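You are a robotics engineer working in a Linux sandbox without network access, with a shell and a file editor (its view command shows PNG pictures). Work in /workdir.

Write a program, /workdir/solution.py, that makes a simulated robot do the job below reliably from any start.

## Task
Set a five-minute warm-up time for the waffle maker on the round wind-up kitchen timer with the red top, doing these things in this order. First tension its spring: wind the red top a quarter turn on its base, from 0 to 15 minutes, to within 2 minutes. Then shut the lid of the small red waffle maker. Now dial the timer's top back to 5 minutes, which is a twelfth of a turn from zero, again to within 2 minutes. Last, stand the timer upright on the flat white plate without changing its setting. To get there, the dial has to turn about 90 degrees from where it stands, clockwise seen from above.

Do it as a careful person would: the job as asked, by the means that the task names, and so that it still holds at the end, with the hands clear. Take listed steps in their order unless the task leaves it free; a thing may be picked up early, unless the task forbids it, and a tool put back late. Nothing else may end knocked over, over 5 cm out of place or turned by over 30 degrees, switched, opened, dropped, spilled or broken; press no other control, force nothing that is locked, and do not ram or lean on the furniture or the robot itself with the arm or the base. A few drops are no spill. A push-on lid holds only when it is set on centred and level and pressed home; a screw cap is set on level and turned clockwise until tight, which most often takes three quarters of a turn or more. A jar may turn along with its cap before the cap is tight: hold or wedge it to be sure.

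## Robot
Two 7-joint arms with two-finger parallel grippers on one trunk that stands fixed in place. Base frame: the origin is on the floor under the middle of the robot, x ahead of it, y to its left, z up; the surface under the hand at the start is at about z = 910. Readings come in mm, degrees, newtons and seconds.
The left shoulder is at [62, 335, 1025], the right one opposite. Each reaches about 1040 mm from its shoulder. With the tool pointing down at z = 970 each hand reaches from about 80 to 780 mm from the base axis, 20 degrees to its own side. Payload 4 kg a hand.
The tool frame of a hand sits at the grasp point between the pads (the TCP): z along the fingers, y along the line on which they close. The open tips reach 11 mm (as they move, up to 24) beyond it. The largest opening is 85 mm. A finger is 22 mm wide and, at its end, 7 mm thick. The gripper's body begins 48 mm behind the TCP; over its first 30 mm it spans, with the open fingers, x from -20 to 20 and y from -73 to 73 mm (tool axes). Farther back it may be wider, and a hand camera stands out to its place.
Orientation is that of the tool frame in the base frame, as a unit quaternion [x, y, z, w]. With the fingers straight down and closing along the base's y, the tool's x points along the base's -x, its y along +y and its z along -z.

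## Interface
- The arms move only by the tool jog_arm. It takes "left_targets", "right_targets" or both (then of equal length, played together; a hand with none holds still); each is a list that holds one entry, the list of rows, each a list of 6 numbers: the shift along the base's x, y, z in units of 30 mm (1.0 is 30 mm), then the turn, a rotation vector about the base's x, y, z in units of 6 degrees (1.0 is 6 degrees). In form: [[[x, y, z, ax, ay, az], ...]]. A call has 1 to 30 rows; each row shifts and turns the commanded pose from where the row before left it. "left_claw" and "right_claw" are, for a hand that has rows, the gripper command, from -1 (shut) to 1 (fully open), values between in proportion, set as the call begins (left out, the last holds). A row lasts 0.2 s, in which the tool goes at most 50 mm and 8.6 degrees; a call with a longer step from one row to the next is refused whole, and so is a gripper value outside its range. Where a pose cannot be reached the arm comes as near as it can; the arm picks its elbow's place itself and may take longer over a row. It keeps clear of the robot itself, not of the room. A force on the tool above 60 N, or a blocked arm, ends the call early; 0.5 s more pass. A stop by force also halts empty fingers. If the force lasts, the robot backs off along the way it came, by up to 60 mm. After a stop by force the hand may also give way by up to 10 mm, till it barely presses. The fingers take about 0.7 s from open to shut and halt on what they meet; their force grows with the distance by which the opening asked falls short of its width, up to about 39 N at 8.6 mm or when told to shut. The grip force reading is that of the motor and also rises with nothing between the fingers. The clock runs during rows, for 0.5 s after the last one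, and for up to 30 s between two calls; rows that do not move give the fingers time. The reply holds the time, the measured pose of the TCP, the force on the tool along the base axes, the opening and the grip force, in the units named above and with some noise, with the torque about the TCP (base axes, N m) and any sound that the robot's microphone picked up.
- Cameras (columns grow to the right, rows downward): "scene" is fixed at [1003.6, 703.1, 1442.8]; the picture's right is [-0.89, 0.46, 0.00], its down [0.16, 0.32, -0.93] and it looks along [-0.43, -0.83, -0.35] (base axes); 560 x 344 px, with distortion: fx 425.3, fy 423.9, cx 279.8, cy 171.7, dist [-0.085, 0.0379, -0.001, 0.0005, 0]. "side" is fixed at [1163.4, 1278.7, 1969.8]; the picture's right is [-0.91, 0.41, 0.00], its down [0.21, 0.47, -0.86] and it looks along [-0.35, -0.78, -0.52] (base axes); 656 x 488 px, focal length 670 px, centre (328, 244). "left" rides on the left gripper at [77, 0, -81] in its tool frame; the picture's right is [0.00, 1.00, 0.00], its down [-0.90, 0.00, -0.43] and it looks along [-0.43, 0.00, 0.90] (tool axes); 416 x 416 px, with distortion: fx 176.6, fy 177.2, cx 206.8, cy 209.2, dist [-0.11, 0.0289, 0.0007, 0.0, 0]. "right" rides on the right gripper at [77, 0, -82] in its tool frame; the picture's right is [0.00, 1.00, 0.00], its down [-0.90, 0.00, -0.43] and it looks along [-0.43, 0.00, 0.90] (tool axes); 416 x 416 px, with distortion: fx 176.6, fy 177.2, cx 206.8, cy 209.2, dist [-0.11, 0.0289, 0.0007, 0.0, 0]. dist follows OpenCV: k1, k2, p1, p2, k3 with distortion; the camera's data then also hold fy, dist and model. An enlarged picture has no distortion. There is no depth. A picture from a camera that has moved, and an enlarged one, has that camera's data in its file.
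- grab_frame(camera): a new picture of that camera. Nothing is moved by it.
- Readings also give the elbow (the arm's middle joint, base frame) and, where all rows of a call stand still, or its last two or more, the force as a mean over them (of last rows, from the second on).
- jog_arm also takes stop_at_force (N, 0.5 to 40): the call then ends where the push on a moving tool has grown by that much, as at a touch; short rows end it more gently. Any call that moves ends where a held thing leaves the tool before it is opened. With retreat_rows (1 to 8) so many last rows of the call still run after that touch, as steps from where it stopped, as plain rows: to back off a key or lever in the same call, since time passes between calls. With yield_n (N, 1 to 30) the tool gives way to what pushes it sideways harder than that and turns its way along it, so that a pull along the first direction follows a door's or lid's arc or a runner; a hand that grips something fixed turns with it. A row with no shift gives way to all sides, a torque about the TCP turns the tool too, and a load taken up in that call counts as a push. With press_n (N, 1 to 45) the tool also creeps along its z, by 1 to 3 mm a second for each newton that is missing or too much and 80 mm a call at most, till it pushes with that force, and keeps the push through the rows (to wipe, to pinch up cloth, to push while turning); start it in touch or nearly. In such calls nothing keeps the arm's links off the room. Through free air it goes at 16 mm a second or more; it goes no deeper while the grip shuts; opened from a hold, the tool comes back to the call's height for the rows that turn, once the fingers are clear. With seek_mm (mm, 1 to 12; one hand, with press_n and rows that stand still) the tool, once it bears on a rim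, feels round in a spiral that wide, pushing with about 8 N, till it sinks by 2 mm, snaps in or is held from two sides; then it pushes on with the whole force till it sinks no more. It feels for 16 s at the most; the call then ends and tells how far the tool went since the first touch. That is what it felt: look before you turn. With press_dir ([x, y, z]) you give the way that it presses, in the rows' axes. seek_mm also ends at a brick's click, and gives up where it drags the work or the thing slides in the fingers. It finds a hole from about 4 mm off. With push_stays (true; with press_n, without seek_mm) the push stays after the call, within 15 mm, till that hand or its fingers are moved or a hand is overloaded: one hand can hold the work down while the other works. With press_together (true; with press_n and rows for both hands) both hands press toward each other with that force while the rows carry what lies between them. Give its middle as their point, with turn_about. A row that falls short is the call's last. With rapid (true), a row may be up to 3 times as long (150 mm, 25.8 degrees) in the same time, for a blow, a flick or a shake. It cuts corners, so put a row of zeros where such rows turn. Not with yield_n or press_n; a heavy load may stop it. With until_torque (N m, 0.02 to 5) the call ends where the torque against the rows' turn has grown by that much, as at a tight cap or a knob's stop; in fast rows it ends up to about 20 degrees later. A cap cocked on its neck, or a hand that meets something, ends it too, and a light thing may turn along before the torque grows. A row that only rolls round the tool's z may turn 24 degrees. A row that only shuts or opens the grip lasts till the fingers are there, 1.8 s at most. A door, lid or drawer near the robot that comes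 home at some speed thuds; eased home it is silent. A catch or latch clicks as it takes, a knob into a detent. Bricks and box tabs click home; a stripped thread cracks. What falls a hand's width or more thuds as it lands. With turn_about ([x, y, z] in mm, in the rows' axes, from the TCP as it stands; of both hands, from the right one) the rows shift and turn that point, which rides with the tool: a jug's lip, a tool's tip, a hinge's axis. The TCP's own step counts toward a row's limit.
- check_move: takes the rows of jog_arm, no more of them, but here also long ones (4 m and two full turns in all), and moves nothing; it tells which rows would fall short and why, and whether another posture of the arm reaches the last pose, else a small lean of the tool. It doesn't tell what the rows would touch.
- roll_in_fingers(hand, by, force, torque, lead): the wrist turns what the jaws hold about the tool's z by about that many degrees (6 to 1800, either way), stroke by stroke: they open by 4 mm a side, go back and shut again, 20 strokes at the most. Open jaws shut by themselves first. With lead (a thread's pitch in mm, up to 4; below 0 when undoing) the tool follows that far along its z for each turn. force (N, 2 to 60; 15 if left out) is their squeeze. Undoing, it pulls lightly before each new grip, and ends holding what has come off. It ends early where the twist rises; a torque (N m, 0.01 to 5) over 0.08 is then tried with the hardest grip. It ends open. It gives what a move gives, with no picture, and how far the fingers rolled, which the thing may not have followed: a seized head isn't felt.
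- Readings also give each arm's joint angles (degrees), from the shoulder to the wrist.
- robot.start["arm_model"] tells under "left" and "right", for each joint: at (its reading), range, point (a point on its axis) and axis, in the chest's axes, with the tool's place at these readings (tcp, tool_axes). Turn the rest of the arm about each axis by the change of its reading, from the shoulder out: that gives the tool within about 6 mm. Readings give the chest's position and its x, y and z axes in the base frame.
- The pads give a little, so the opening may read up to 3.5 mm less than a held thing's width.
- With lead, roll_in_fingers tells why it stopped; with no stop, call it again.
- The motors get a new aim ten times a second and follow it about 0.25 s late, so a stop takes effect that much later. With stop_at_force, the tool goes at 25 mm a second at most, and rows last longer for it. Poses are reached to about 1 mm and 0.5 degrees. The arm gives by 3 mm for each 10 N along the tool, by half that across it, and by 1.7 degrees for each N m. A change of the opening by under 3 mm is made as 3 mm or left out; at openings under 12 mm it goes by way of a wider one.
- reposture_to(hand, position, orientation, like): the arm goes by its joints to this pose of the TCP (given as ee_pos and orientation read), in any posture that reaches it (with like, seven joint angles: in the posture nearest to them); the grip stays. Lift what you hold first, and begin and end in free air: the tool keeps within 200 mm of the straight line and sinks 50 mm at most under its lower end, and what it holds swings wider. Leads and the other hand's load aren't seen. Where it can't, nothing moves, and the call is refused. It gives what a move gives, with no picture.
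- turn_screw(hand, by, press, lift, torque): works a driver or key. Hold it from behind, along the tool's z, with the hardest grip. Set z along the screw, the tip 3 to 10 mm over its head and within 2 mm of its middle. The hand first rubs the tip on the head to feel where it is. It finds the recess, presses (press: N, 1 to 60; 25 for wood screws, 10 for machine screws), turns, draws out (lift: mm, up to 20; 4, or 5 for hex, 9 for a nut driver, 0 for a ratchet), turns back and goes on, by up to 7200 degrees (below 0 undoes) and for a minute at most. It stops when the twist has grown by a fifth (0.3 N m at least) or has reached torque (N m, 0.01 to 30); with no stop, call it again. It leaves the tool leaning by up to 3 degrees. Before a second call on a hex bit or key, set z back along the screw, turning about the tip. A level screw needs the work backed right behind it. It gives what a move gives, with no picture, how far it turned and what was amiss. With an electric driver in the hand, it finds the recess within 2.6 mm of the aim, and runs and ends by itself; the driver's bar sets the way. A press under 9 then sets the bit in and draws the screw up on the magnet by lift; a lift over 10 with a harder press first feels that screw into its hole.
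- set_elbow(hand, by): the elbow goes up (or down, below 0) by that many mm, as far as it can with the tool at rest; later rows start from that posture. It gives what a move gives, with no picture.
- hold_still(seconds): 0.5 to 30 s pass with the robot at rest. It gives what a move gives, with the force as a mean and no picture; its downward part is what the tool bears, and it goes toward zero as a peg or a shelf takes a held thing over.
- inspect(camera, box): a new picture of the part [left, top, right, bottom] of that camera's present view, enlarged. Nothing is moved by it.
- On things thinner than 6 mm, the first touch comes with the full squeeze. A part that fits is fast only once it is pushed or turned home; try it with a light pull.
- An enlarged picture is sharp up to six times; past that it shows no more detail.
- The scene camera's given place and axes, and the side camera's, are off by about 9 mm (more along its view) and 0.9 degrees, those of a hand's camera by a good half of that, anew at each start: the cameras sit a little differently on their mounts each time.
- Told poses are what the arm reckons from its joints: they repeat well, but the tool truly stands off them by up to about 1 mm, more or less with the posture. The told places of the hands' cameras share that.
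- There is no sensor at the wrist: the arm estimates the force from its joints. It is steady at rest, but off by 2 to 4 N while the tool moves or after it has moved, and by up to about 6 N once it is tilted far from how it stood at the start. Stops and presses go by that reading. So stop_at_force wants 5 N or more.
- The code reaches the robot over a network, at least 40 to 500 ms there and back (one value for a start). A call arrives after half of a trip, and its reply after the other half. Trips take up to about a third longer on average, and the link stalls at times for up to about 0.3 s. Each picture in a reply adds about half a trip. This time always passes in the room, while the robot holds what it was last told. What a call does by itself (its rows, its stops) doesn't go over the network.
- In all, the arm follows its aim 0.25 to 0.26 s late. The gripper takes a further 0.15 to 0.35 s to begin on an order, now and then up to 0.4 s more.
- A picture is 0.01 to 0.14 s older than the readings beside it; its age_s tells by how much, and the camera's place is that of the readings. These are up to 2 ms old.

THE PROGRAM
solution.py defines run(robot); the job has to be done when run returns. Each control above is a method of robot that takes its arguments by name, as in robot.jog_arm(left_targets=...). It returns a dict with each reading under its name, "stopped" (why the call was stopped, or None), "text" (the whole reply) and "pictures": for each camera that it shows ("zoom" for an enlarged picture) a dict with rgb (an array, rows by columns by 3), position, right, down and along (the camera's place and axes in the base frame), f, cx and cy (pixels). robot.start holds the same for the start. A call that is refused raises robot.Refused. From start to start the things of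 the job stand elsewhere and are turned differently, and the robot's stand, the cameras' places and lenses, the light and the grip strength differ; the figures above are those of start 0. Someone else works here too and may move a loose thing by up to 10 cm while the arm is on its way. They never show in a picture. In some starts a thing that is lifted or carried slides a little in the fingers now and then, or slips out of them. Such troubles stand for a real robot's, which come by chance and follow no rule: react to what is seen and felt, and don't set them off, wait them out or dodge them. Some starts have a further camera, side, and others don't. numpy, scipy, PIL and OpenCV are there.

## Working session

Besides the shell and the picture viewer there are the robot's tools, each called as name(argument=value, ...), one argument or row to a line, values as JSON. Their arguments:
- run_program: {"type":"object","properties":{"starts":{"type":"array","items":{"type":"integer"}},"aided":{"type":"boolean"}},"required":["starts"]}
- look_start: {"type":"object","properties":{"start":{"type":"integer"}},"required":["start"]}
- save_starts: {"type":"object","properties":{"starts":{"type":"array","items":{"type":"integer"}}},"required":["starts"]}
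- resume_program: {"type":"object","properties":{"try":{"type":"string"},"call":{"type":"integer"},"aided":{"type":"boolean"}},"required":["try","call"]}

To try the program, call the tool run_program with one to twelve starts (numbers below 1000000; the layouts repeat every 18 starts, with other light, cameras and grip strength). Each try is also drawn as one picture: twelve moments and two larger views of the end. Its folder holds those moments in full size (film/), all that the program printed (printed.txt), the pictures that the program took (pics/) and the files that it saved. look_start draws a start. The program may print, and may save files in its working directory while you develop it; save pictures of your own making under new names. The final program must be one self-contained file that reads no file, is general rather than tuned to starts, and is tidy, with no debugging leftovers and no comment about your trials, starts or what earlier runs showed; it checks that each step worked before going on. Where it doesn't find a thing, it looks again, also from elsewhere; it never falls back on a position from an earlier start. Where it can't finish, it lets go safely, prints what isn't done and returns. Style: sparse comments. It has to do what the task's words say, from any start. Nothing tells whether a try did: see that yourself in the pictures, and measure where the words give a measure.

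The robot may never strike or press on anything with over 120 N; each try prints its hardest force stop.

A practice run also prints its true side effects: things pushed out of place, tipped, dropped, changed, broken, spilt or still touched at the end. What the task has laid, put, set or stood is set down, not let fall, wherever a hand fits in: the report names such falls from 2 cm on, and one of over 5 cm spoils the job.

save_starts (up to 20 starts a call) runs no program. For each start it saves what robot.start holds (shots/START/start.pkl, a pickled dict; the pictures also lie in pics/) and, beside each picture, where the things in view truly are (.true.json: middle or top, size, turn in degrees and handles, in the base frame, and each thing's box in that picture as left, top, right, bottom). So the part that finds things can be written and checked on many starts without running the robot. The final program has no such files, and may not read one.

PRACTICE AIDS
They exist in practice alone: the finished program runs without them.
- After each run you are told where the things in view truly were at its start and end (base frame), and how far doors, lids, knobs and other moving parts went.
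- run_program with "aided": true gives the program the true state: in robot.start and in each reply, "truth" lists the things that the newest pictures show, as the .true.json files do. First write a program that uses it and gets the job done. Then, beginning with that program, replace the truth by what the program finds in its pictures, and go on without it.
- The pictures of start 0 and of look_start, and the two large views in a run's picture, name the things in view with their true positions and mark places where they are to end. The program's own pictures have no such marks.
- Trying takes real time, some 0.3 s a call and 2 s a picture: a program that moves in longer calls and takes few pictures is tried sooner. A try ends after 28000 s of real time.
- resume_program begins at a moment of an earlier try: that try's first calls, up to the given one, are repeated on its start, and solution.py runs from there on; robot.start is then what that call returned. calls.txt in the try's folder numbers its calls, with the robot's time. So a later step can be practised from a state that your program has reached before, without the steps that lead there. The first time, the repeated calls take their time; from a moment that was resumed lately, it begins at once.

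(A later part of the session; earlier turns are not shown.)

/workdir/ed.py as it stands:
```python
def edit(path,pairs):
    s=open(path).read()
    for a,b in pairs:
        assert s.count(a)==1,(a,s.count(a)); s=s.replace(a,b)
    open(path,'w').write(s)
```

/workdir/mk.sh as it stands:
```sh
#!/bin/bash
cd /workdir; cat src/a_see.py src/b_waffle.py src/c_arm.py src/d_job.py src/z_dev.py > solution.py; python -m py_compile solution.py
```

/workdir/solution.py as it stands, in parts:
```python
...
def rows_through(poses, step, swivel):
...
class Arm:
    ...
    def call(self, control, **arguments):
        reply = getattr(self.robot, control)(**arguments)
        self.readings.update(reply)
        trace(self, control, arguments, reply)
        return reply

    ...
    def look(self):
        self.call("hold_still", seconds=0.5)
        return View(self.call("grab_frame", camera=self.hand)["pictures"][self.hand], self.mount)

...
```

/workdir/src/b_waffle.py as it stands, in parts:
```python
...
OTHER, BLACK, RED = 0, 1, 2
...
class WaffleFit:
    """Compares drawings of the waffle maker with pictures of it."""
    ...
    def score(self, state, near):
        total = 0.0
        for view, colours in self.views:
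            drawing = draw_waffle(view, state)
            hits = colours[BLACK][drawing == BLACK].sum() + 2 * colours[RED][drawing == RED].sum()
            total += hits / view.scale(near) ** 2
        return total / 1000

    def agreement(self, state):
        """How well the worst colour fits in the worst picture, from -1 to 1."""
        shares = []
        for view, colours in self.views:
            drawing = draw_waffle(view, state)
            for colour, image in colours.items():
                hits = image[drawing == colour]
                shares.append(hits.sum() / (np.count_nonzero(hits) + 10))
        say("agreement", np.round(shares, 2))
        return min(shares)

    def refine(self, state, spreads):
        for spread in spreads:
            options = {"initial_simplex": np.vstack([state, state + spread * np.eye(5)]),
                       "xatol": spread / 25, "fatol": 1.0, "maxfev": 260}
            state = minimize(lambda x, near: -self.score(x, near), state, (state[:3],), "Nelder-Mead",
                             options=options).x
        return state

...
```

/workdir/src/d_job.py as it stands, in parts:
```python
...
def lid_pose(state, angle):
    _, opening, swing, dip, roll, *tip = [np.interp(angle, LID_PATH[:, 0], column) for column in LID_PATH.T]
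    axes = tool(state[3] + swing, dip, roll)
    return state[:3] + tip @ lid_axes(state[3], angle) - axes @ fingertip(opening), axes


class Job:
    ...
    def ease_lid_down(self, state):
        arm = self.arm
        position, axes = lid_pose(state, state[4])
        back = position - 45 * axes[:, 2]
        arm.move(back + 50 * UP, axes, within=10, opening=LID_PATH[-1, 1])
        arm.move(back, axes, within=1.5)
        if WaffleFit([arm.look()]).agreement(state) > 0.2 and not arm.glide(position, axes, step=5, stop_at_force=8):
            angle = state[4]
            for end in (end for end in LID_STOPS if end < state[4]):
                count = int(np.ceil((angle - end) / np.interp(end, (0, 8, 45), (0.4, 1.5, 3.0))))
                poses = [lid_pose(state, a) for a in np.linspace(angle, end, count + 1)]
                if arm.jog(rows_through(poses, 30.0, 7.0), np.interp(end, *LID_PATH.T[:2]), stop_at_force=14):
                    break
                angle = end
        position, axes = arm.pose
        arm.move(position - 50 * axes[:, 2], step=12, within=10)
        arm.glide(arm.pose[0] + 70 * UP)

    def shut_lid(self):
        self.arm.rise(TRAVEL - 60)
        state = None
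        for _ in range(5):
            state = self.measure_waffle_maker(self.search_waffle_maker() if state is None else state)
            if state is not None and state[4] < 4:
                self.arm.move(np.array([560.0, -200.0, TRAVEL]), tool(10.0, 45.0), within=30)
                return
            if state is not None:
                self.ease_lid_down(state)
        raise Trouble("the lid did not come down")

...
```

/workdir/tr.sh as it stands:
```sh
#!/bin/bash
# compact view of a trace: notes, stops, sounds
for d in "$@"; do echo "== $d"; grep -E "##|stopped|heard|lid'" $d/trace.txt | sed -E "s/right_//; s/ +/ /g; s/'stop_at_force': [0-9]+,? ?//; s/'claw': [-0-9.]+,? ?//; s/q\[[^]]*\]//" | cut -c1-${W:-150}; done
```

run_program(
  starts=[102,104,105,106,107,108],
  aided=true,
)

```text
start 102: the program ran to its end; ended at 207 s after 145 calls; force stops 0; side effects: none; picture: runs/009_start102/film.png
truly, at the start (base frame, mm): dial middle [426.0, -231.0, 958.0], turned to 0.0 degrees (shut 0.0, open 355.0); waffle maker lid middle [951.0, -85.0, 1036.0], turned to 114.0 degrees (shut 0.0, open 114.0); kitchen timer middle [426.0, -231.0, 927.0], turned 103.0 degrees; side plate middle [355.0, 193.0, 920.0], turned 47.0 degrees; sweetener bottle cap middle [518.0, -165.0, 917.0], turned -90.0 degrees; cereal bowl middle [565.0, 227.0, 962.0], turned -90.0 degrees; blender button middle [575.0, -382.0, 969.0], slid to -0.0 (shut 0.0, open 3.0); amber sweetener bottle middle [649.0, -57.0, 976.0], turned -90.0 degrees; teaspoon measure middle [595.0, -13.0, 935.0], turned 166.0 degrees; cinnamon shaker flap middle [720.0, -35.0, 1073.0], turned to 88.0 degrees (shut 0.0, open 110.0); half teaspoon measure middle [620.0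, 7.0, 933.0], turned 160.0 degrees; cinnamon shaker cap middle [720.0, -36.0, 1047.0], turned -124.0 degrees; tablespoon measure middle [631.0, 35.0, 938.0], turned 173.0 degrees
truly, at the end (base frame, mm): dial middle [357.0, 195.0, 964.0], turned to 31.8 degrees (shut 0.0, open 355.0); waffle maker lid middle [905.0, 10.0, 1002.0], turned to -0.0 degrees (shut 0.0, open 114.0); kitchen timer middle [357.0, 195.0, 933.0], turned 103.0 degrees; side plate middle [355.0, 193.0, 920.0], turned 47.0 degrees; sweetener bottle cap middle [518.0, -165.0, 917.0], turned -90.0 degrees; teaspoon measure middle [595.0, -13.0, 935.0], turned 166.0 degrees; amber sweetener bottle middle [649.0, -57.0, 976.0], turned -90.0 degrees; half teaspoon measure middle [620.0, 7.0, 933.0], turned 160.0 degrees; cinnamon shaker flap middle [720.0, -35.0, 1073.0], turned to 88.0 degrees (shut 0.0, open 110.0); cinnamon shaker cap middle [720.0, -36.0, 1047.0], turned -124.0 degrees; tablespoon measure middle [631.0, 35.0, 938.0], turned 173.0 degrees; cinnamon shaker middle [720.0, -36.0, 990.0], turned -124.0 degrees; blender button middle [575.0, -382.0, 969.0], slid to -0.0 (shut 0.0, open 3.0); berry cup middle [703.0, -205.0, 938.0], turned -90.0 degrees; cutlery drawer middle [446.0, 15.0, 758.0], slid to 0.0 (shut 0.0, open 360.0); cereal bowl middle [565.0, 227.0, 962.0], turned -90.0 degrees
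truly, parts that move: dial turns from 0 (shut) to 355 (open) degrees: 0 at the start, 0 to 95.1 on the way, 31.8 at the end; waffle maker lid turns from 0 (shut) to 114 (open) degrees: 114 at the start, -0 to 114 on the way, -0 at the end; blender button slides from 0 (shut) to 3 (open) mm: -0 at the start, -0 to -0 on the way, -0 at the end; cinnamon shaker flap turns from 0 (shut) to 110 (open) degrees: 88 at the start, 88 to 88 on the way, 88 at the end; cutlery drawer slides from 0 (shut) to 360 (open) mm: 0 at the start, 0 to 0 on the way, 0 at the end; left gadget drawer slides from 0 (shut) to 360 (open) mm: 0 at the start, 0 to 0 on the way, 0 at the end; salt mill button slides from 0 (shut) to 3 (open) mm: -0 at the start, -0 to -0 on the way, -0 at the end; pepper mill button slides from 0 (shut) to 3 (open) mm: -0 at the start, -0 to -0 on the way, -0 at the end
Done: the lid is shut and the timer stands on the plate at 5.4 minutes.

start 104: the program ran to its end; ended at 255 s after 115 calls; force stops 0; side effects: none; picture: runs/009_start104/film.png
truly, at the start (base frame, mm): dial middle [383.0, -334.0, 958.0], turned to 0.0 degrees (shut 0.0, open 355.0); waffle maker lid middle [901.0, -85.0, 1036.0], turned to 114.0 degrees (shut 0.0, open 114.0); kitchen timer middle [383.0, -334.0, 927.0], turned -39.0 degrees; side plate middle [257.0, 10.0, 920.0], turned 88.0 degrees; cereal bowl middle [515.0, 227.0, 962.0], turned -90.0 degrees; cinnamon shaker flap middle [670.0, -35.0, 1073.0], turned to 88.0 degrees (shut 0.0, open 110.0); teaspoon measure middle [545.0, -13.0, 935.0], turned 166.0 degrees; half teaspoon measure middle [570.0, 7.0, 933.0], turned 160.0 degrees; cinnamon shaker cap middle [670.0, -36.0, 1047.0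], turned -124.0 degrees; amber sweetener bottle middle [599.0, -57.0, 976.0], turned -90.0 degrees; sweetener bottle cap middle [468.0, -165.0, 917.0], turned -90.0 degrees; tablespoon measure middle [581.0, 35.0, 938.0], turned 173.0 degrees; mixing beaker middle [685.0, 99.0, 1023.0], turned 84.0 degrees; cinnamon shaker middle [670.0, -36.0, 990.0], turned -124.0 degrees; blender button middle [525.0, -382.0, 969.0], slid to -0.0 (shut 0.0, open 3.0); cream cheese slice middle [699.0, 97.0, 989.0]
truly, at the end (base frame, mm): dial middle [258.0, 10.0, 964.0], turned to 22.1 degrees (shut 0.0, open 355.0); waffle maker lid middle [901.0, -85.0, 1036.0], turned to 114.0 degrees (shut 0.0, open 114.0); kitchen timer middle [258.0, 10.0, 933.0], turned -42.0 degrees; side plate middle [257.0, 10.0, 920.0], turned 88.0 degrees; sweetener bottle cap middle [468.0, -165.0, 917.0], turned -90.0 degrees; amber sweetener bottle middle [599.0, -57.0, 976.0], turned -90.0 degrees; teaspoon measure middle [545.0, -13.0, 935.0], turned 166.0 degrees; cinnamon shaker flap middle [670.0, -35.0, 1073.0], turned to 88.0 degrees (shut 0.0, open 110.0); cinnamon shaker cap middle [670.0, -36.0, 1047.0], turned -124.0 degrees; half teaspoon measure middle [570.0, 7.0, 933.0], turned 160.0 degrees; tablespoon measure middle [581.0, 35.0, 938.0], turned 173.0 degrees; cinnamon shaker middle [670.0, -36.0, 990.0], turned -124.0 degrees; berry cup middle [653.0, -205.0, 938.0], turned -90.0 degrees; blender button middle [525.0, -382.0, 969.0], slid to -0.0 (shut 0.0, open 3.0); mixing beaker middle [685.0, 99.0, 1023.0], turned 84.0 degrees; cream cheese slice middle [699.0, 97.0, 989.0]
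truly, parts that move: dial turns from 0 (shut) to 355 (open) degrees: 0 at the start, 0 to 95.2 on the way, 22.1 at the end; waffle maker lid turns from 0 (shut) to 114 (open) degrees: 114 at the start, 114 to 114 on the way, 114 at the end; cinnamon shaker flap turns from 0 (shut) to 110 (open) degrees: 88 at the start, 88 to 88 on the way, 88 at the end; blender button slides from 0 (shut) to 3 (open) mm: -0 at the start, -0 to -0 on the way, -0 at the end; salt mill button slides from 0 (shut) to 3 (open) mm: -0 at the start, -0 to -0 on the way, -0 at the end; pepper mill button slides from 0 (shut) to 3 (open) mm: -0 at the start, -0 to -0 on the way, -0 at the end; waffle maker dial turns from 0 (shut) to 90 (open) degrees: 0 at the start, 0 to 0 on the way, 0 at the end; cutlery drawer slides from 0 (shut) to 360 (open) mm: 0 at the start, 0 to 0 on the way, 0 at the end
Done: the lid is shut and the timer stands on the plate at 4.1 minutes.

start 105: the program ran to its end; ended at 249 s after 158 calls; force stops 0; side effects: none; picture: runs/009_start105/film.png
truly, at the start (base frame, mm): dial middle [488.0, -312.0, 958.0], turned to 0.0 degrees (shut 0.0, open 355.0); waffle maker lid middle [951.0, -85.0, 1036.0], turned to 114.0 degrees (shut 0.0, open 114.0); kitchen timer middle [488.0, -312.0, 927.0], turned 151.0 degrees; side plate middle [364.0, -86.0, 920.0], turned 160.0 degrees; cereal bowl middle [564.0, 227.0, 962.0], turned -90.0 degrees; sweetener bottle cap middle [518.0, -165.0, 917.0], turned -90.0 degrees; teaspoon measure middle [595.0, -13.0, 935.0], turned 166.0 degrees; blender button middle [575.0, -382.0, 969.0], slid to -0.0 (shut 0.0, open 3.0); half teaspoon measure middle [620.0, 7.0, 933.0], turned 160.0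 degrees; cinnamon shaker flap middle [720.0, -35.0, 1073.0], turned to 88.0 degrees (shut 0.0, open 110.0); tablespoon measure middle [631.0, 35.0, 938.0], turned 173.0 degrees; amber sweetener bottle middle [649.0, -56.0, 976.0], turned -90.0 degrees; cinnamon shaker cap middle [720.0, -36.0, 1047.0], turned -124.0 degrees; mixing beaker middle [735.0, 99.0, 1023.0], turned 84.0 degrees; stick blender middle [575.0, -491.0, 940.0], turned -90.0 degrees
truly, at the end (base frame, mm): dial middle [364.0, -86.0, 964.0], turned to 27.3 degrees (shut 0.0, open 355.0); waffle maker lid middle [905.0, 10.0, 1002.0], turned to -0.0 degrees (shut 0.0, open 114.0); kitchen timer middle [364.0, -86.0, 933.0], turned 140.0 degrees; side plate middle [364.0, -86.0, 920.0], turned 160.0 degrees; sweetener bottle cap middle [518.0, -165.0, 917.0], turned -90.0 degrees; teaspoon measure middle [595.0, -13.0, 935.0], turned 166.0 degrees; amber sweetener bottle middle [649.0, -56.0, 976.0], turned -90.0 degrees; half teaspoon measure middle [620.0, 7.0, 933.0], turned 160.0 degrees; cinnamon shaker flap middle [720.0, -35.0, 1073.0], turned to 88.0 degrees (shut 0.0, open 110.0); cinnamon shaker cap middle [720.0, -36.0, 1047.0], turned -124.0 degrees; tablespoon measure middle [631.0, 35.0, 938.0], turned 173.0 degrees; cinnamon shaker middle [720.0, -36.0, 990.0], turned -124.0 degrees; blender button middle [575.0, -382.0, 969.0], slid to -0.0 (shut 0.0, open 3.0); berry cup middle [703.0, -205.0, 938.0], turned -90.0 degrees; cutlery drawer middle [446.0, 15.0, 758.0], slid to 0.0 (shut 0.0, open 360.0); cereal bowl middle [564.0, 227.0, 962.0], turned -90.0 degrees
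truly, parts that move: dial turns from 0 (shut) to 355 (open) degrees: 0 at the start, 0 to 95.4 on the way, 27.3 at the end; waffle maker lid turns from 0 (shut) to 114 (open) degrees: 114 at the start, -0 to 114 on the way, -0 at the end; blender button slides from 0 (shut) to 3 (open) mm: -0 at the start, -0 to -0 on the way, -0 at the end; cinnamon shaker flap turns from 0 (shut) to 110 (open) degrees: 88 at the start, 88 to 88 on the way, 88 at the end; left gadget drawer slides from 0 (shut) to 360 (open) mm: 0 at the start, 0 to 0 on the way, 0 at the end; salt mill button slides from 0 (shut) to 3 (open) mm: -0 at the start, -0 to -0 on the way, -0 at the end; pepper mill button slides from 0 (shut) to 3 (open) mm: -0 at the start, -0 to -0 on the way, -0 at the end; waffle maker dial turns from 0 (shut) to 90 (open) degrees: 0 at the start, 0 to 0 on the way, 0 at the end
Done: the lid is shut and the timer stands on the plate at 4.7 minutes.

start 106: the program ran to its end; ended at 242 s after 147 calls; force stops 0; side effects: none; picture: runs/009_start106/film.png
truly, at the start (base frame, mm): dial middle [264.0, -132.0, 958.0], turned to 0.0 degrees (shut 0.0, open 355.0); waffle maker lid middle [901.0, -85.0, 1036.0], turned to 114.0 degrees (shut 0.0, open 114.0); kitchen timer middle [264.0, -132.0, 927.0], turned 97.0 degrees; side plate middle [282.0, 99.0, 920.0], turned -14.0 degrees; sweetener bottle cap middle [468.0, -165.0, 917.0], turned -90.0 degrees; cereal bowl middle [515.0, 227.0, 962.0], turned -90.0 degrees; cinnamon shaker flap middle [670.0, -35.0, 1073.0], turned to 88.0 degrees (shut 0.0, open 110.0); amber sweetener bottle middle [599.0, -57.0, 976.0], turned -90.0 degrees; teaspoon measure middle [545.0, -13.0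, 935.0], turned 166.0 degrees; half teaspoon measure middle [570.0, 7.0, 933.0], turned 160.0 degrees; cinnamon shaker cap middle [670.0, -36.0, 1047.0], turned -124.0 degrees; tablespoon measure middle [581.0, 35.0, 938.0], turned 173.0 degrees; mixing beaker middle [685.0, 99.0, 1023.0], turned 84.0 degrees; blender button middle [525.0, -382.0, 969.0], slid to -0.0 (shut 0.0, open 3.0); cream cheese slice middle [699.0, 97.0, 989.0]; cinnamon shaker middle [670.0, -36.0, 990.0], turned -124.0 degrees
truly, at the end (base frame, mm): dial middle [283.0, 99.0, 964.0], turned to 29.3 degrees (shut 0.0, open 355.0); waffle maker lid middle [855.0, 10.0, 1002.0], turned to -0.0 degrees (shut 0.0, open 114.0); kitchen timer middle [283.0, 99.0, 933.0], turned 96.0 degrees; side plate middle [282.0, 99.0, 920.0], turned -14.0 degrees; sweetener bottle cap middle [468.0, -165.0, 917.0], turned -90.0 degrees; amber sweetener bottle middle [599.0, -57.0, 976.0], turned -90.0 degrees; teaspoon measure middle [545.0, -13.0, 935.0], turned 166.0 degrees; cinnamon shaker flap middle [670.0, -35.0, 1073.0], turned to 88.0 degrees (shut 0.0, open 110.0); cinnamon shaker cap middle [670.0, -36.0, 1047.0], turned -124.0 degrees; half teaspoon measure middle [570.0, 7.0, 933.0], turned 160.0 degrees; tablespoon measure middle [581.0, 35.0, 938.0], turned 173.0 degrees; cinnamon shaker middle [670.0, -36.0, 990.0], turned -124.0 degrees; berry cup middle [653.0, -205.0, 938.0], turned -90.0 degrees; blender button middle [525.0, -382.0, 969.0], slid to -0.0 (shut 0.0, open 3.0); mixing beaker middle [685.0, 99.0, 1023.0], turned 84.0 degrees; cream cheese slice middle [699.0, 97.0, 989.0]
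truly, parts that move: dial turns from 0 (shut) to 355 (open) degrees: 0 at the start, 0 to 95.1 on the way, 29.3 at the end; waffle maker lid turns from 0 (shut) to 114 (open) degrees: 114 at the start, -0 to 114 on the way, -0 at the end; cinnamon shaker flap turns from 0 (shut) to 110 (open) degrees: 88 at the start, 88 to 88 on the way, 88 at the end; blender button slides from 0 (shut) to 3 (open) mm: -0 at the start, -0 to -0 on the way, -0 at the end; cutlery drawer slides from 0 (shut) to 360 (open) mm: 0 at the start, 0 to 0 on the way, 0 at the end; pepper mill button slides from 0 (shut) to 3 (open) mm: -0 at the start, -0 to -0 on the way, -0 at the end; salt mill button slides from 0 (shut) to 3 (open) mm: -0 at the start, -0 to -0 on the way, -0 at the end; waffle maker dial turns from 0 (shut) to 90 (open) degrees: 0 at the start, 0 to 0 on the way, 0 at the end
Done: the lid is shut and the timer stands on the plate at 5.0 minutes.

start 107: the program ran to its end; ended at 235 s after 144 calls; force stops 0; side effects: none; picture: runs/009_start107/film.png
truly, at the start (base frame, mm): dial middle [319.0, -240.0, 958.0], turned to 0.0 degrees (shut 0.0, open 355.0); waffle maker lid middle [901.0, -85.0, 1036.0], turned to 114.0 degrees (shut 0.0, open 114.0); kitchen timer middle [319.0, -240.0, 927.0], turned 179.0 degrees; side plate middle [271.0, 206.0, 920.0], turned 78.0 degrees; cereal bowl middle [515.0, 227.0, 962.0], turned -90.0 degrees; sweetener bottle cap middle [468.0, -165.0, 917.0], turned -90.0 degrees; cinnamon shaker flap middle [670.0, -35.0, 1073.0], turned to 88.0 degrees (shut 0.0, open 110.0); teaspoon measure middle [545.0, -13.0, 935.0], turned 166.0 degrees; half teaspoon measure middle [570.0, 7.0, 933.0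], turned 160.0 degrees; cinnamon shaker cap middle [670.0, -36.0, 1047.0], turned -124.0 degrees; tablespoon measure middle [581.0, 35.0, 938.0], turned 173.0 degrees; blender button middle [525.0, -382.0, 969.0], slid to -0.0 (shut 0.0, open 3.0); amber sweetener bottle middle [599.0, -57.0, 976.0], turned -90.0 degrees; mixing beaker middle [685.0, 99.0, 1023.0], turned 84.0 degrees; cinnamon shaker middle [670.0, -36.0, 990.0], turned -124.0 degrees; cream cheese slice middle [699.0, 97.0, 989.0]
truly, at the end (base frame, mm): dial middle [274.0, 209.0, 964.0], turned to 29.0 degrees (shut 0.0, open 355.0); waffle maker lid middle [855.0, 10.0, 1002.0], turned to -0.0 degrees (shut 0.0, open 114.0); kitchen timer middle [274.0, 209.0, 933.0], turned 177.0 degrees; side plate middle [271.0, 206.0, 920.0], turned 78.0 degrees; sweetener bottle cap middle [468.0, -165.0, 917.0], turned -90.0 degrees; amber sweetener bottle middle [599.0, -57.0, 976.0], turned -90.0 degrees; teaspoon measure middle [545.0, -13.0, 935.0], turned 166.0 degrees; cinnamon shaker flap middle [670.0, -35.0, 1073.0], turned to 88.0 degrees (shut 0.0, open 110.0); cinnamon shaker cap middle [670.0, -36.0, 1047.0], turned -124.0 degrees; half teaspoon measure middle [570.0, 7.0, 933.0], turned 160.0 degrees; tablespoon measure middle [581.0, 35.0, 938.0], turned 173.0 degrees; cinnamon shaker middle [670.0, -36.0, 990.0], turned -124.0 degrees; berry cup middle [653.0, -205.0, 938.0], turned -90.0 degrees; blender button middle [525.0, -382.0, 969.0], slid to -0.0 (shut 0.0, open 3.0); mixing beaker middle [685.0, 99.0, 1023.0], turned 84.0 degrees; cream cheese slice middle [699.0, 97.0, 989.0]
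truly, parts that move: dial turns from 0 (shut) to 355 (open) degrees: 0 at the start, 0 to 94 on the way, 29 at the end; waffle maker lid turns from 0 (shut) to 114 (open) degrees: 114 at the start, -0 to 114 on the way, -0 at the end; cinnamon shaker flap turns from 0 (shut) to 110 (open) degrees: 88 at the start, 88 to 88 on the way, 88 at the end; blender button slides from 0 (shut) to 3 (open) mm: -0 at the start, -0 to -0 on the way, -0 at the end; cutlery drawer slides from 0 (shut) to 360 (open) mm: 0 at the start, 0 to 0 on the way, 0 at the end; pepper mill button slides from 0 (shut) to 3 (open) mm: -0 at the start, -0 to -0 on the way, -0 at the end; salt mill button slides from 0 (shut) to 3 (open) mm: -0 at the start, -0 to -0 on the way, -0 at the end; waffle maker dial turns from 0 (shut) to 90 (open) degrees: 0 at the start, 0 to 0 on the way, 0 at the end
Done: the lid is shut and the timer stands on the plate at 5.0 minutes.

start 108: the program ran to its end; ended at 237 s after 158 calls; force stops 0; side effects: none; picture: runs/009_start108/film.png
truly, at the start (base frame, mm): dial middle [344.0, -145.0, 958.0], turned to 0.0 degrees (shut 0.0, open 355.0); waffle maker lid middle [951.0, -85.0, 1036.0], turned to 114.0 degrees (shut 0.0, open 114.0); kitchen timer middle [344.0, -145.0, 927.0], turned 117.0 degrees; side plate middle [347.0, 2.0, 920.0], turned -89.0 degrees; cereal bowl middle [564.0, 227.0, 962.0], turned -90.0 degrees; sweetener bottle cap middle [518.0, -165.0, 917.0], turned -90.0 degrees; blender button middle [575.0, -382.0, 969.0], slid to -0.0 (shut 0.0, open 3.0); teaspoon measure middle [595.0, -13.0, 935.0], turned 166.0 degrees; half teaspoon measure middle [620.0, 7.0, 933.0], turned 160.0 degrees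; tablespoon measure middle [631.0, 35.0, 938.0], turned 173.0 degrees; cinnamon shaker flap middle [720.0, -35.0, 1073.0], turned to 88.0 degrees (shut 0.0, open 110.0); amber sweetener bottle middle [649.0, -56.0, 976.0], turned -90.0 degrees; stick blender middle [575.0, -491.0, 940.0], turned -90.0 degrees; cinnamon shaker cap middle [720.0, -36.0, 1047.0], turned -124.0 degrees; mixing beaker middle [735.0, 99.0, 1023.0], turned 84.0 degrees
truly, at the end (base frame, mm): dial middle [348.0, 2.0, 964.0], turned to 29.8 degrees (shut 0.0, open 355.0); waffle maker lid middle [905.0, 10.0, 1002.0], turned to -0.0 degrees (shut 0.0, open 114.0); kitchen timer middle [348.0, 2.0, 933.0], turned 117.0 degrees; side plate middle [347.0, 2.0, 920.0], turned -89.0 degrees; sweetener bottle cap middle [518.0, -165.0, 917.0], turned -90.0 degrees; teaspoon measure middle [595.0, -13.0, 935.0], turned 166.0 degrees; amber sweetener bottle middle [649.0, -56.0, 976.0], turned -90.0 degrees; half teaspoon measure middle [620.0, 7.0, 933.0], turned 160.0 degrees; cinnamon shaker flap middle [720.0, -35.0, 1073.0], turned to 88.0 degrees (shut 0.0, open 110.0); cinnamon shaker cap middle [720.0, -36.0, 1047.0], turned -124.0 degrees; tablespoon measure middle [631.0, 35.0, 938.0], turned 173.0 degrees; cinnamon shaker middle [720.0, -36.0, 990.0], turned -124.0 degrees; blender button middle [575.0, -382.0, 969.0], slid to -0.0 (shut 0.0, open 3.0); berry cup middle [703.0, -205.0, 938.0], turned -90.0 degrees; cutlery drawer middle [446.0, 15.0, 758.0], slid to 0.0 (shut 0.0, open 360.0); cereal bowl middle [564.0, 227.0, 962.0], turned -90.0 degrees
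truly, parts that move: dial turns from 0 (shut) to 355 (open) degrees: 0 at the start, 0 to 94.5 on the way, 29.8 at the end; waffle maker lid turns from 0 (shut) to 114 (open) degrees: 114 at the start, -0 to 114 on the way, -0 at the end; blender button slides from 0 (shut) to 3 (open) mm: -0 at the start, -0 to -0 on the way, -0 at the end; cinnamon shaker flap turns from 0 (shut) to 110 (open) degrees: 88 at the start, 88 to 88 on the way, 88 at the end; cutlery drawer slides from 0 (shut) to 360 (open) mm: 0 at the start, 0 to 0 on the way, 0 at the end; left gadget drawer slides from 0 (shut) to 360 (open) mm: 0 at the start, 0 to 0 on the way, 0 at the end; pepper mill button slides from 0 (shut) to 3 (open) mm: -0 at the start, -0 to -0 on the way, -0 at the end; salt mill button slides from 0 (shut) to 3 (open) mm: -0 at the start, -0 to -0 on the way, -0 at the end
Done: the lid is shut and the timer stands on the plate at 5.1 minutes.
```

```bash
cd /workdir && ./tr.sh runs/009_start104 | cut -c1-120; ls runs/009_start104/pics/*.png | xargs -n1 basename | tr '\n' ' '; for s in 102 105 106 107 108; do ./tr.sh runs/009_start$s | grep -E "==|heard|waffle|agree|search|stopped|refused|plate" | cut -c1-110; done
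```

```text
== runs/009_start104
 ## mount [-2.06 1.3 7.54 0.07 -0.61 0.97] 0.19
 ## timer [ 381.98 -334.42 910.42] 0.09
 ## zero 0.88 0.20
 ## dial -129.12 -129.25 0.02
 ## timer [ 382.36 -333.61 909.88] 0.09
 ## at hand [ 0.34 -1.03 -1.23] 0.13
 ## timer [ 380.86 -333.45 910.12] 0.11
 ## zero 0.85 0.09
 ## dial -129.25 137.00 15.62
 ## search [879.18 -49.72 984.44 23.79 113.11]
 ## agreement [0.9 0.48 0.8 0.67]
 ## waffle [ 880.44 -50.01 985.91 26.46 -245.78]
 ## agreement [0.96 0.84 0.95 0.85]
 ## timer [ 380.83 -333.4 910.07] 0.10
 ## zero 0.87 0.09
 ## dial -129.25 141.25 14.92
 ## timer [ 381.28 -333.78 909.66] 0.13
 ## at hand [-0.14 -0.24 -0.2 ] 0.19
 ## timer [ 381.48 -333.27 910.11] 0.10
 ## zero 0.85 0.14
 ## dial -128.25 -161.50 5.54
 ## plate [258. 10. 930.] 0.37 0.26
 ## timer [ 381.96 -333.24 909.85] 0.12
 ## at hand [ 0.55 -0.13 -1.06] 0.20
 ## at hand [ 0.68 0.31 -0.79] 0.43
 ## plate [258. 10. 930.] 0.37 0.18
214.1 jog 19 {} p[257.4, 9.2, 960.6] F[0.7, 1.2, -1.4] w61.6  stopped in row 13 (right hand): the force on the tool chan
 ## at hand [ 1.01 0.3 -1.04] 0.40
 ## plate [256. 8. 930.] 0.40 0.17
 ## timer [257.43 9.62 916.29] 0.15
 ## zero 0.79 0.15
 ## dial -131.88 -156.25 4.06
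 ## plate [258. 12. 930.] 0.30 0.23
 ## end [257.43 9.62 916.29] [258. 12. 930.] 4.06
000_left.png 000_right.png 000_scene.png 000_side.png 004_right.png 008_right.png 009_zoom.png 013_right.png 014_zoom.png 018_right.png 019_zoom.png 023_right.png 024_zoom.png 028_right.png 029_zoom.png 033_right.png 034_zoom.png 039_right.png 051_right.png 052_zoom.png 057_right.png 061_right.png 065_right.png 066_zoom.png 070_right.png 071_zoom.png 076_right.png 077_zoom.png 081_right.png 082_zoom.png 087_right.png 098_right.png 099_zoom.png 103_right.png 106_right.png 110_right.png 111_zoom.png 115_right.png 121_right.png 126_right.png 133_right.png 134_zoom.png 138_right.png 141_right.png == runs/009_start102
 ## search [925.8 -48.78 984.23 23.31 111.68]
 ## agreement [0.91 0.44 0.91 0.62]
 ## waffle [930.02 -47.61 985.26 26.85 114.33]
 ## agreement [0.97 0.86 0.95 0.74]
 ## agreement [0.51 0.86]
 ## waffle [926.38 -49.25 988.57 22.73 -0.48]
 ## agreement [0.79 0.8 0.79 0.76]
 ## plate [356. 194. 930.] 0.43 0.20
 ## plate [356. 192. 930.] 0.37 0.17
191.6 jog 18 {} p[356.6, 194.5, 959.8] F[1.1, 0.1, 1.7] w61.5  stopped in row 14 (right hand): the force on th
 ## plate [356. 190. 930.] 0.42 0.18
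 ## plate [356. 194. 930.] 0.30 0.20
== runs/009_start105
 ## search [932.78 -47.75 983.24 24.79 112.57]
 ## agreement [0.92 0.64 0.9 0.74]
 ## waffle [933.21 -49.1 985.83 27.04 114.21]
 ## agreement [0.96 0.92 0.96 0.77]
 ## agreement [0.36 0.76]
 ## waffle [931.62 -49.75 987.97 24.95 -1.16]
 ## agreement [0.73 0.79 0.72 0.84]
 ## plate [366. -86. 930.] 0.45 0.22
 ## plate [366. -86. 930.] 0.44 0.19
227.1 jog 19 {} p[365.3, -86.1, 959.6] F[1.2, 0.4, -0.5] w61.9  stopped in row 14 (right hand): the force on t
 ## plate [366. -84. 930.] 0.32 0.15
 ## plate [366. -86. 930.] 0.35 0.22
== runs/009_start106
 ## search [881.56 -46.9 982.99 22.88 112.55]
 ## agreement [0.88 0.66 0.81 0.71]
 ## waffle [882.11 -47.65 985.14 26.62 114.07]
 ## agreement [0.96 0.88 0.94 0.76]
 ## agreement [0.47 0.83]
 ## waffle [881.14 -47.94 987.76 25.37 -0.41]
 ## agreement [0.72 0.71 0.73 0.78]
 ## plate [284. 98. 930.] 0.41 0.22
 ## plate [284. 100. 930.] 0.40 0.18
221.5 jog 19 {} p[285.2, 98.1, 958.7] F[-1.0, 1.3, -0.8] w61.6  stopped in row 15 (right hand): the force on t
 ## plate [284. 98. 930.] 0.46 0.16
 ## plate [284. 100. 930.] 0.41 0.21
== runs/009_start107
 ## search [883.13 -48.12 985. 23.47 111.76]
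 ## agreement [0.91 0.71 0.85 0.72]
 ## waffle [883.53 -48.02 985.6 26.82 113.67]
 ## agreement [0.96 0.91 0.95 0.78]
 ## agreement [0.39 0.79]
131.7 jog 23 {'lid': -0.0} p[834.4, 59.6, 1013.9] F[0.2, -1.0, 0.9] w85.3  ['heard: thud']
 ## waffle [880.12 -49.12 989.68 23.75 -1.54]
 ## agreement [0.73 0.74 0.75 0.82]
 ## plate [274. 208. 930.] 0.36 0.19
 ## plate [272. 208. 930.] 0.44 0.16
213.0 jog 19 {} p[274.3, 208.7, 959.8] F[-0.6, -0.2, -0.3] w61.9  stopped in row 15 (right hand): the force on
 ## plate [272. 208. 930.] 0.46 0.15
 ## plate [274. 206. 930.] 0.39 0.19
== runs/009_start108
 ## search [936.38 -46.22 979.24 23.95 113.6 ]
 ## agreement [0.91 0.68 0.9 0.84]
 ## waffle [933.65 -49.21 984.4 26.85 114.5 ]
 ## agreement [0.96 0.92 0.96 0.77]
 ## agreement [0.32 0.7 ]
143.9 jog 23 {'lid': -0.0} p[885.8, 55.7, 1012.2] F[0.0, 1.0, 0.0] w84.7  ['heard: thud']
 ## waffle [932.26 -49.21 985.55 25.75 0.49]
 ## agreement [0.64 0.83 0.77 0.84]
 ## plate [350. 2. 930.] 0.40 0.19
 ## plate [350. 2. 930.] 0.47 0.18
218.8 jog 18 {} p[350.1, 1.6, 959.7] F[-0.9, 1.2, 1.1] w61.6  stopped in row 14 (right hand): the force on the
 ## plate [352. 0. 930.] 0.31 0.17
 ## plate [348. 2. 930.] 0.28 0.23
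```

```bash
cd /workdir && grep "'lid'" runs/009_start108/trace.txt | sed -E "s/'stop_at_force': 14, //; s/'right_claw': [-0-9.]+, //" | cut -c1-100 | sed -n '8,14p'; grep -nE " 13[5-9]\.| 14[0-4]\." runs/009_start108/calls.txt
python - <<'EOF'
from ed import edit
edit('src/b_waffle.py',[('''            state = minimize(lambda x, near: -self.score(x, near), state, (state[:3],), "Nelder-Mead",
                             options=options).x
        return state''','''            state = minimize(lambda x, near: -self.score(x, near), state, (state[:3],), "Nelder-Mead",
                             bounds=[(None, None)] * 4 + [(-8, 140)], options=options).x
        return state'''),
('''    def agreement(self, state):
        """How well the worst colour fits in the worst picture, from -1 to 1."""''','''    def agreement(self, state, of=(BLACK, RED)):
        """How well the worst colour fits in the worst picture, from -1 to 1."""'''),
('''            for colour, image in colours.items():
                hits = image[drawing == colour]''','''            for colour in of:
                hits = colours[colour][drawing == colour]''')])
edit('src/d_job.py',[("if WaffleFit([arm.look()]).agreement(state) > 0.2 and not","if WaffleFit([arm.look()]).agreement(state, [RED]) > 0.3 and not"),
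("state is not None and state[4] < 4:","state is not None and state[4] < 6:")])
EOF
cat > src/x_lid2.py <<'EOF'

def run(robot):
    arm = Arm(robot, "right"); state = np.array([933.65, -49.21, 984.4, 26.85, 114.5])
    poses = [lid_pose(state, a) for a in np.linspace(8, -1, 24)]
    rows = rows_through(poses, 30.0, 7.0); out = []
    for r in rows:
        rep = arm.call("jog_arm", right_targets=[[r]])
        L = [t for t in rep["truth"] if t["name"] == "waffle maker lid"][0]
        out.append(f"{L['now']}{'!' if 'thud' in rep['text'] else ''}")
    print(*out, L["pivot"])
EOF
./mk.sh && cat src/x_lid2.py >> solution.py
```

```text
132.5 jog 2 {'lid': 20.9} p[880.6, 45.1, 1062.8] F[-2.5, -0.4, -0.8] w66.1 q[11, 60, -22, 33, -13, 4
134.0 jog 2 {'lid': 17.7} p[882.0, 47.6, 1056.8] F[-2.9, 0.0, -1.3] w71.0 q[11, 61, -22, 31, -13, 41
135.6 jog 2 {'lid': 14.6} p[883.3, 49.9, 1050.2] F[-3.3, 0.8, 0.0] w75.6 q[11, 62, -23, 31, -13, 41,
137.1 jog 2 {'lid': 11.1} p[885.1, 51.5, 1042.7] F[-2.5, 2.2, -1.1] w80.8 q[11, 64, -24, 28, -14, 43
138.7 jog 2 {'lid': 7.9} p[887.0, 54.0, 1036.2] F[-2.0, 1.4, -1.2] w85.0 q[11, 65, -24, 27, -14, 44,
143.9 jog 23 {'lid': -0.0} p[885.8, 55.7, 1012.2] F[0.0, 1.0, 0.0] w84.7 q[10, 66, -25, 29, -15, 42,
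145.6 jog 5 {'lid': -0.0} p[859.9, 22.6, 1040.0] F[-0.4, 2.6, -0.6] w84.7 q[5, 58, -26, 42, -20, 38,
86:86 135.6 s jog_arm
87:87 137.1 s jog_arm
88:88 138.7 s jog_arm
89:89 143.9 s jog_arm
```

resume_program(
  try="009_start108",
  call=88,
  aided=true,
)

```text
start 108: the program ran to its end; ended at 158 s after 23 calls; force stops 0; side effects: none; picture: runs/010_start108/film.png
truly, at the start (base frame, mm): dial middle [344.0, -145.0, 958.0], turned to 0.0 degrees (shut 0.0, open 355.0); waffle maker lid middle [951.0, -85.0, 1036.0], turned to 114.0 degrees (shut 0.0, open 114.0); kitchen timer middle [344.0, -145.0, 927.0], turned 117.0 degrees; side plate middle [347.0, 2.0, 920.0], turned -89.0 degrees; cereal bowl middle [564.0, 227.0, 962.0], turned -90.0 degrees; sweetener bottle cap middle [518.0, -165.0, 917.0], turned -90.0 degrees; blender button middle [575.0, -382.0, 969.0], slid to -0.0 (shut 0.0, open 3.0); teaspoon measure middle [595.0, -13.0, 935.0], turned 166.0 degrees; half teaspoon measure middle [620.0, 7.0, 933.0], turned 160.0 degrees; tablespoon measure middle [631.0, 35.0, 938.0], turned 173.0 degrees; cinnamon shaker flap middle [720.0, -35.0, 1073.0], turned to 88.0 degrees (shut 0.0, open 110.0); amber sweetener bottle middle [649.0, -56.0, 976.0], turned -90.0 degrees; stick blender middle [575.0, -491.0, 940.0], turned -90.0 degrees; cinnamon shaker cap middle [720.0, -36.0, 1047.0], turned -124.0 degrees; mixing beaker middle [735.0, 99.0, 1023.0], turned 84.0 degrees
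truly, at the end (base frame, mm): dial middle [316.0, -213.0, 958.0], turned to 85.2 degrees (shut 0.0, open 355.0); waffle maker lid middle [905.0, 9.0, 1002.0], turned to -0.0 degrees (shut 0.0, open 114.0); kitchen timer middle [316.0, -213.0, 927.0], turned 117.0 degrees; side plate middle [347.0, 2.0, 920.0], turned -89.0 degrees; waffle maker dial middle [873.0, 76.0, 957.0], turned to 0.0 degrees (shut 0.0, open 90.0); waffle maker middle [906.0, 9.0, 964.0], turned -154.0 degrees; small chopping board middle [885.0, 5.0, 932.0], turned -63.0 degrees; egg middle [894.0, 154.0, 948.0], turned -108.0 degrees; big chopping board middle [796.0, 67.0, 919.0], turned -90.0 degrees; egg middle [947.0, 166.0, 948.0], turned -46.0 degrees; cream cheese slice middle [749.0, 98.0, 989.0]; mixing beaker middle [735.0, 99.0, 1023.0], turned 84.0 degrees; cream cheese lump middle [734.0, 96.0, 958.0]; cinnamon shaker cap middle [720.0, -36.0, 1047.0], turned -124.0 degrees; cinnamon shaker middle [720.0, -36.0, 990.0], turned -124.0 degrees; cinnamon shaker flap middle [720.0, -35.0, 1073.0], turned to 88.0 degrees (shut 0.0, open 110.0)
truly, parts that move: dial turns from 0 (shut) to 355 (open) degrees: 0 at the start, 0 to 94.5 on the way, 85.2 at the end; waffle maker lid turns from 0 (shut) to 114 (open) degrees: 114 at the start, -0 to 114 on the way, -0 at the end; blender button slides from 0 (shut) to 3 (open) mm: -0 at the start, -0 to -0 on the way, -0 at the end; cinnamon shaker flap turns from 0 (shut) to 110 (open) degrees: 88 at the start, 88 to 88 on the way, 88 at the end; cutlery drawer slides from 0 (shut) to 360 (open) mm: 0 at the start, 0 to 0 on the way, 0 at the end; left gadget drawer slides from 0 (shut) to 360 (open) mm: 0 at the start, 0 to 0 on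 the way, 0 at the end; pepper mill button slides from 0 (shut) to 3 (open) mm: -0 at the start, -0 to -0 on the way, -0 at the end; salt mill button slides from 0 (shut) to 3 (open) mm: -0 at the start, -0 to -0 on the way, -0 at the end
7.3 7.0 6.4 6.4 6.0 5.5 5.0 4.5 4.0 4.0 3.6 2.6 2.4 1.9 1.5 0.9 0.5 -0.0 -0.0 -0.0 -0.0 -0.0 -0.0 [933.0, -48.0, 985.0]
```

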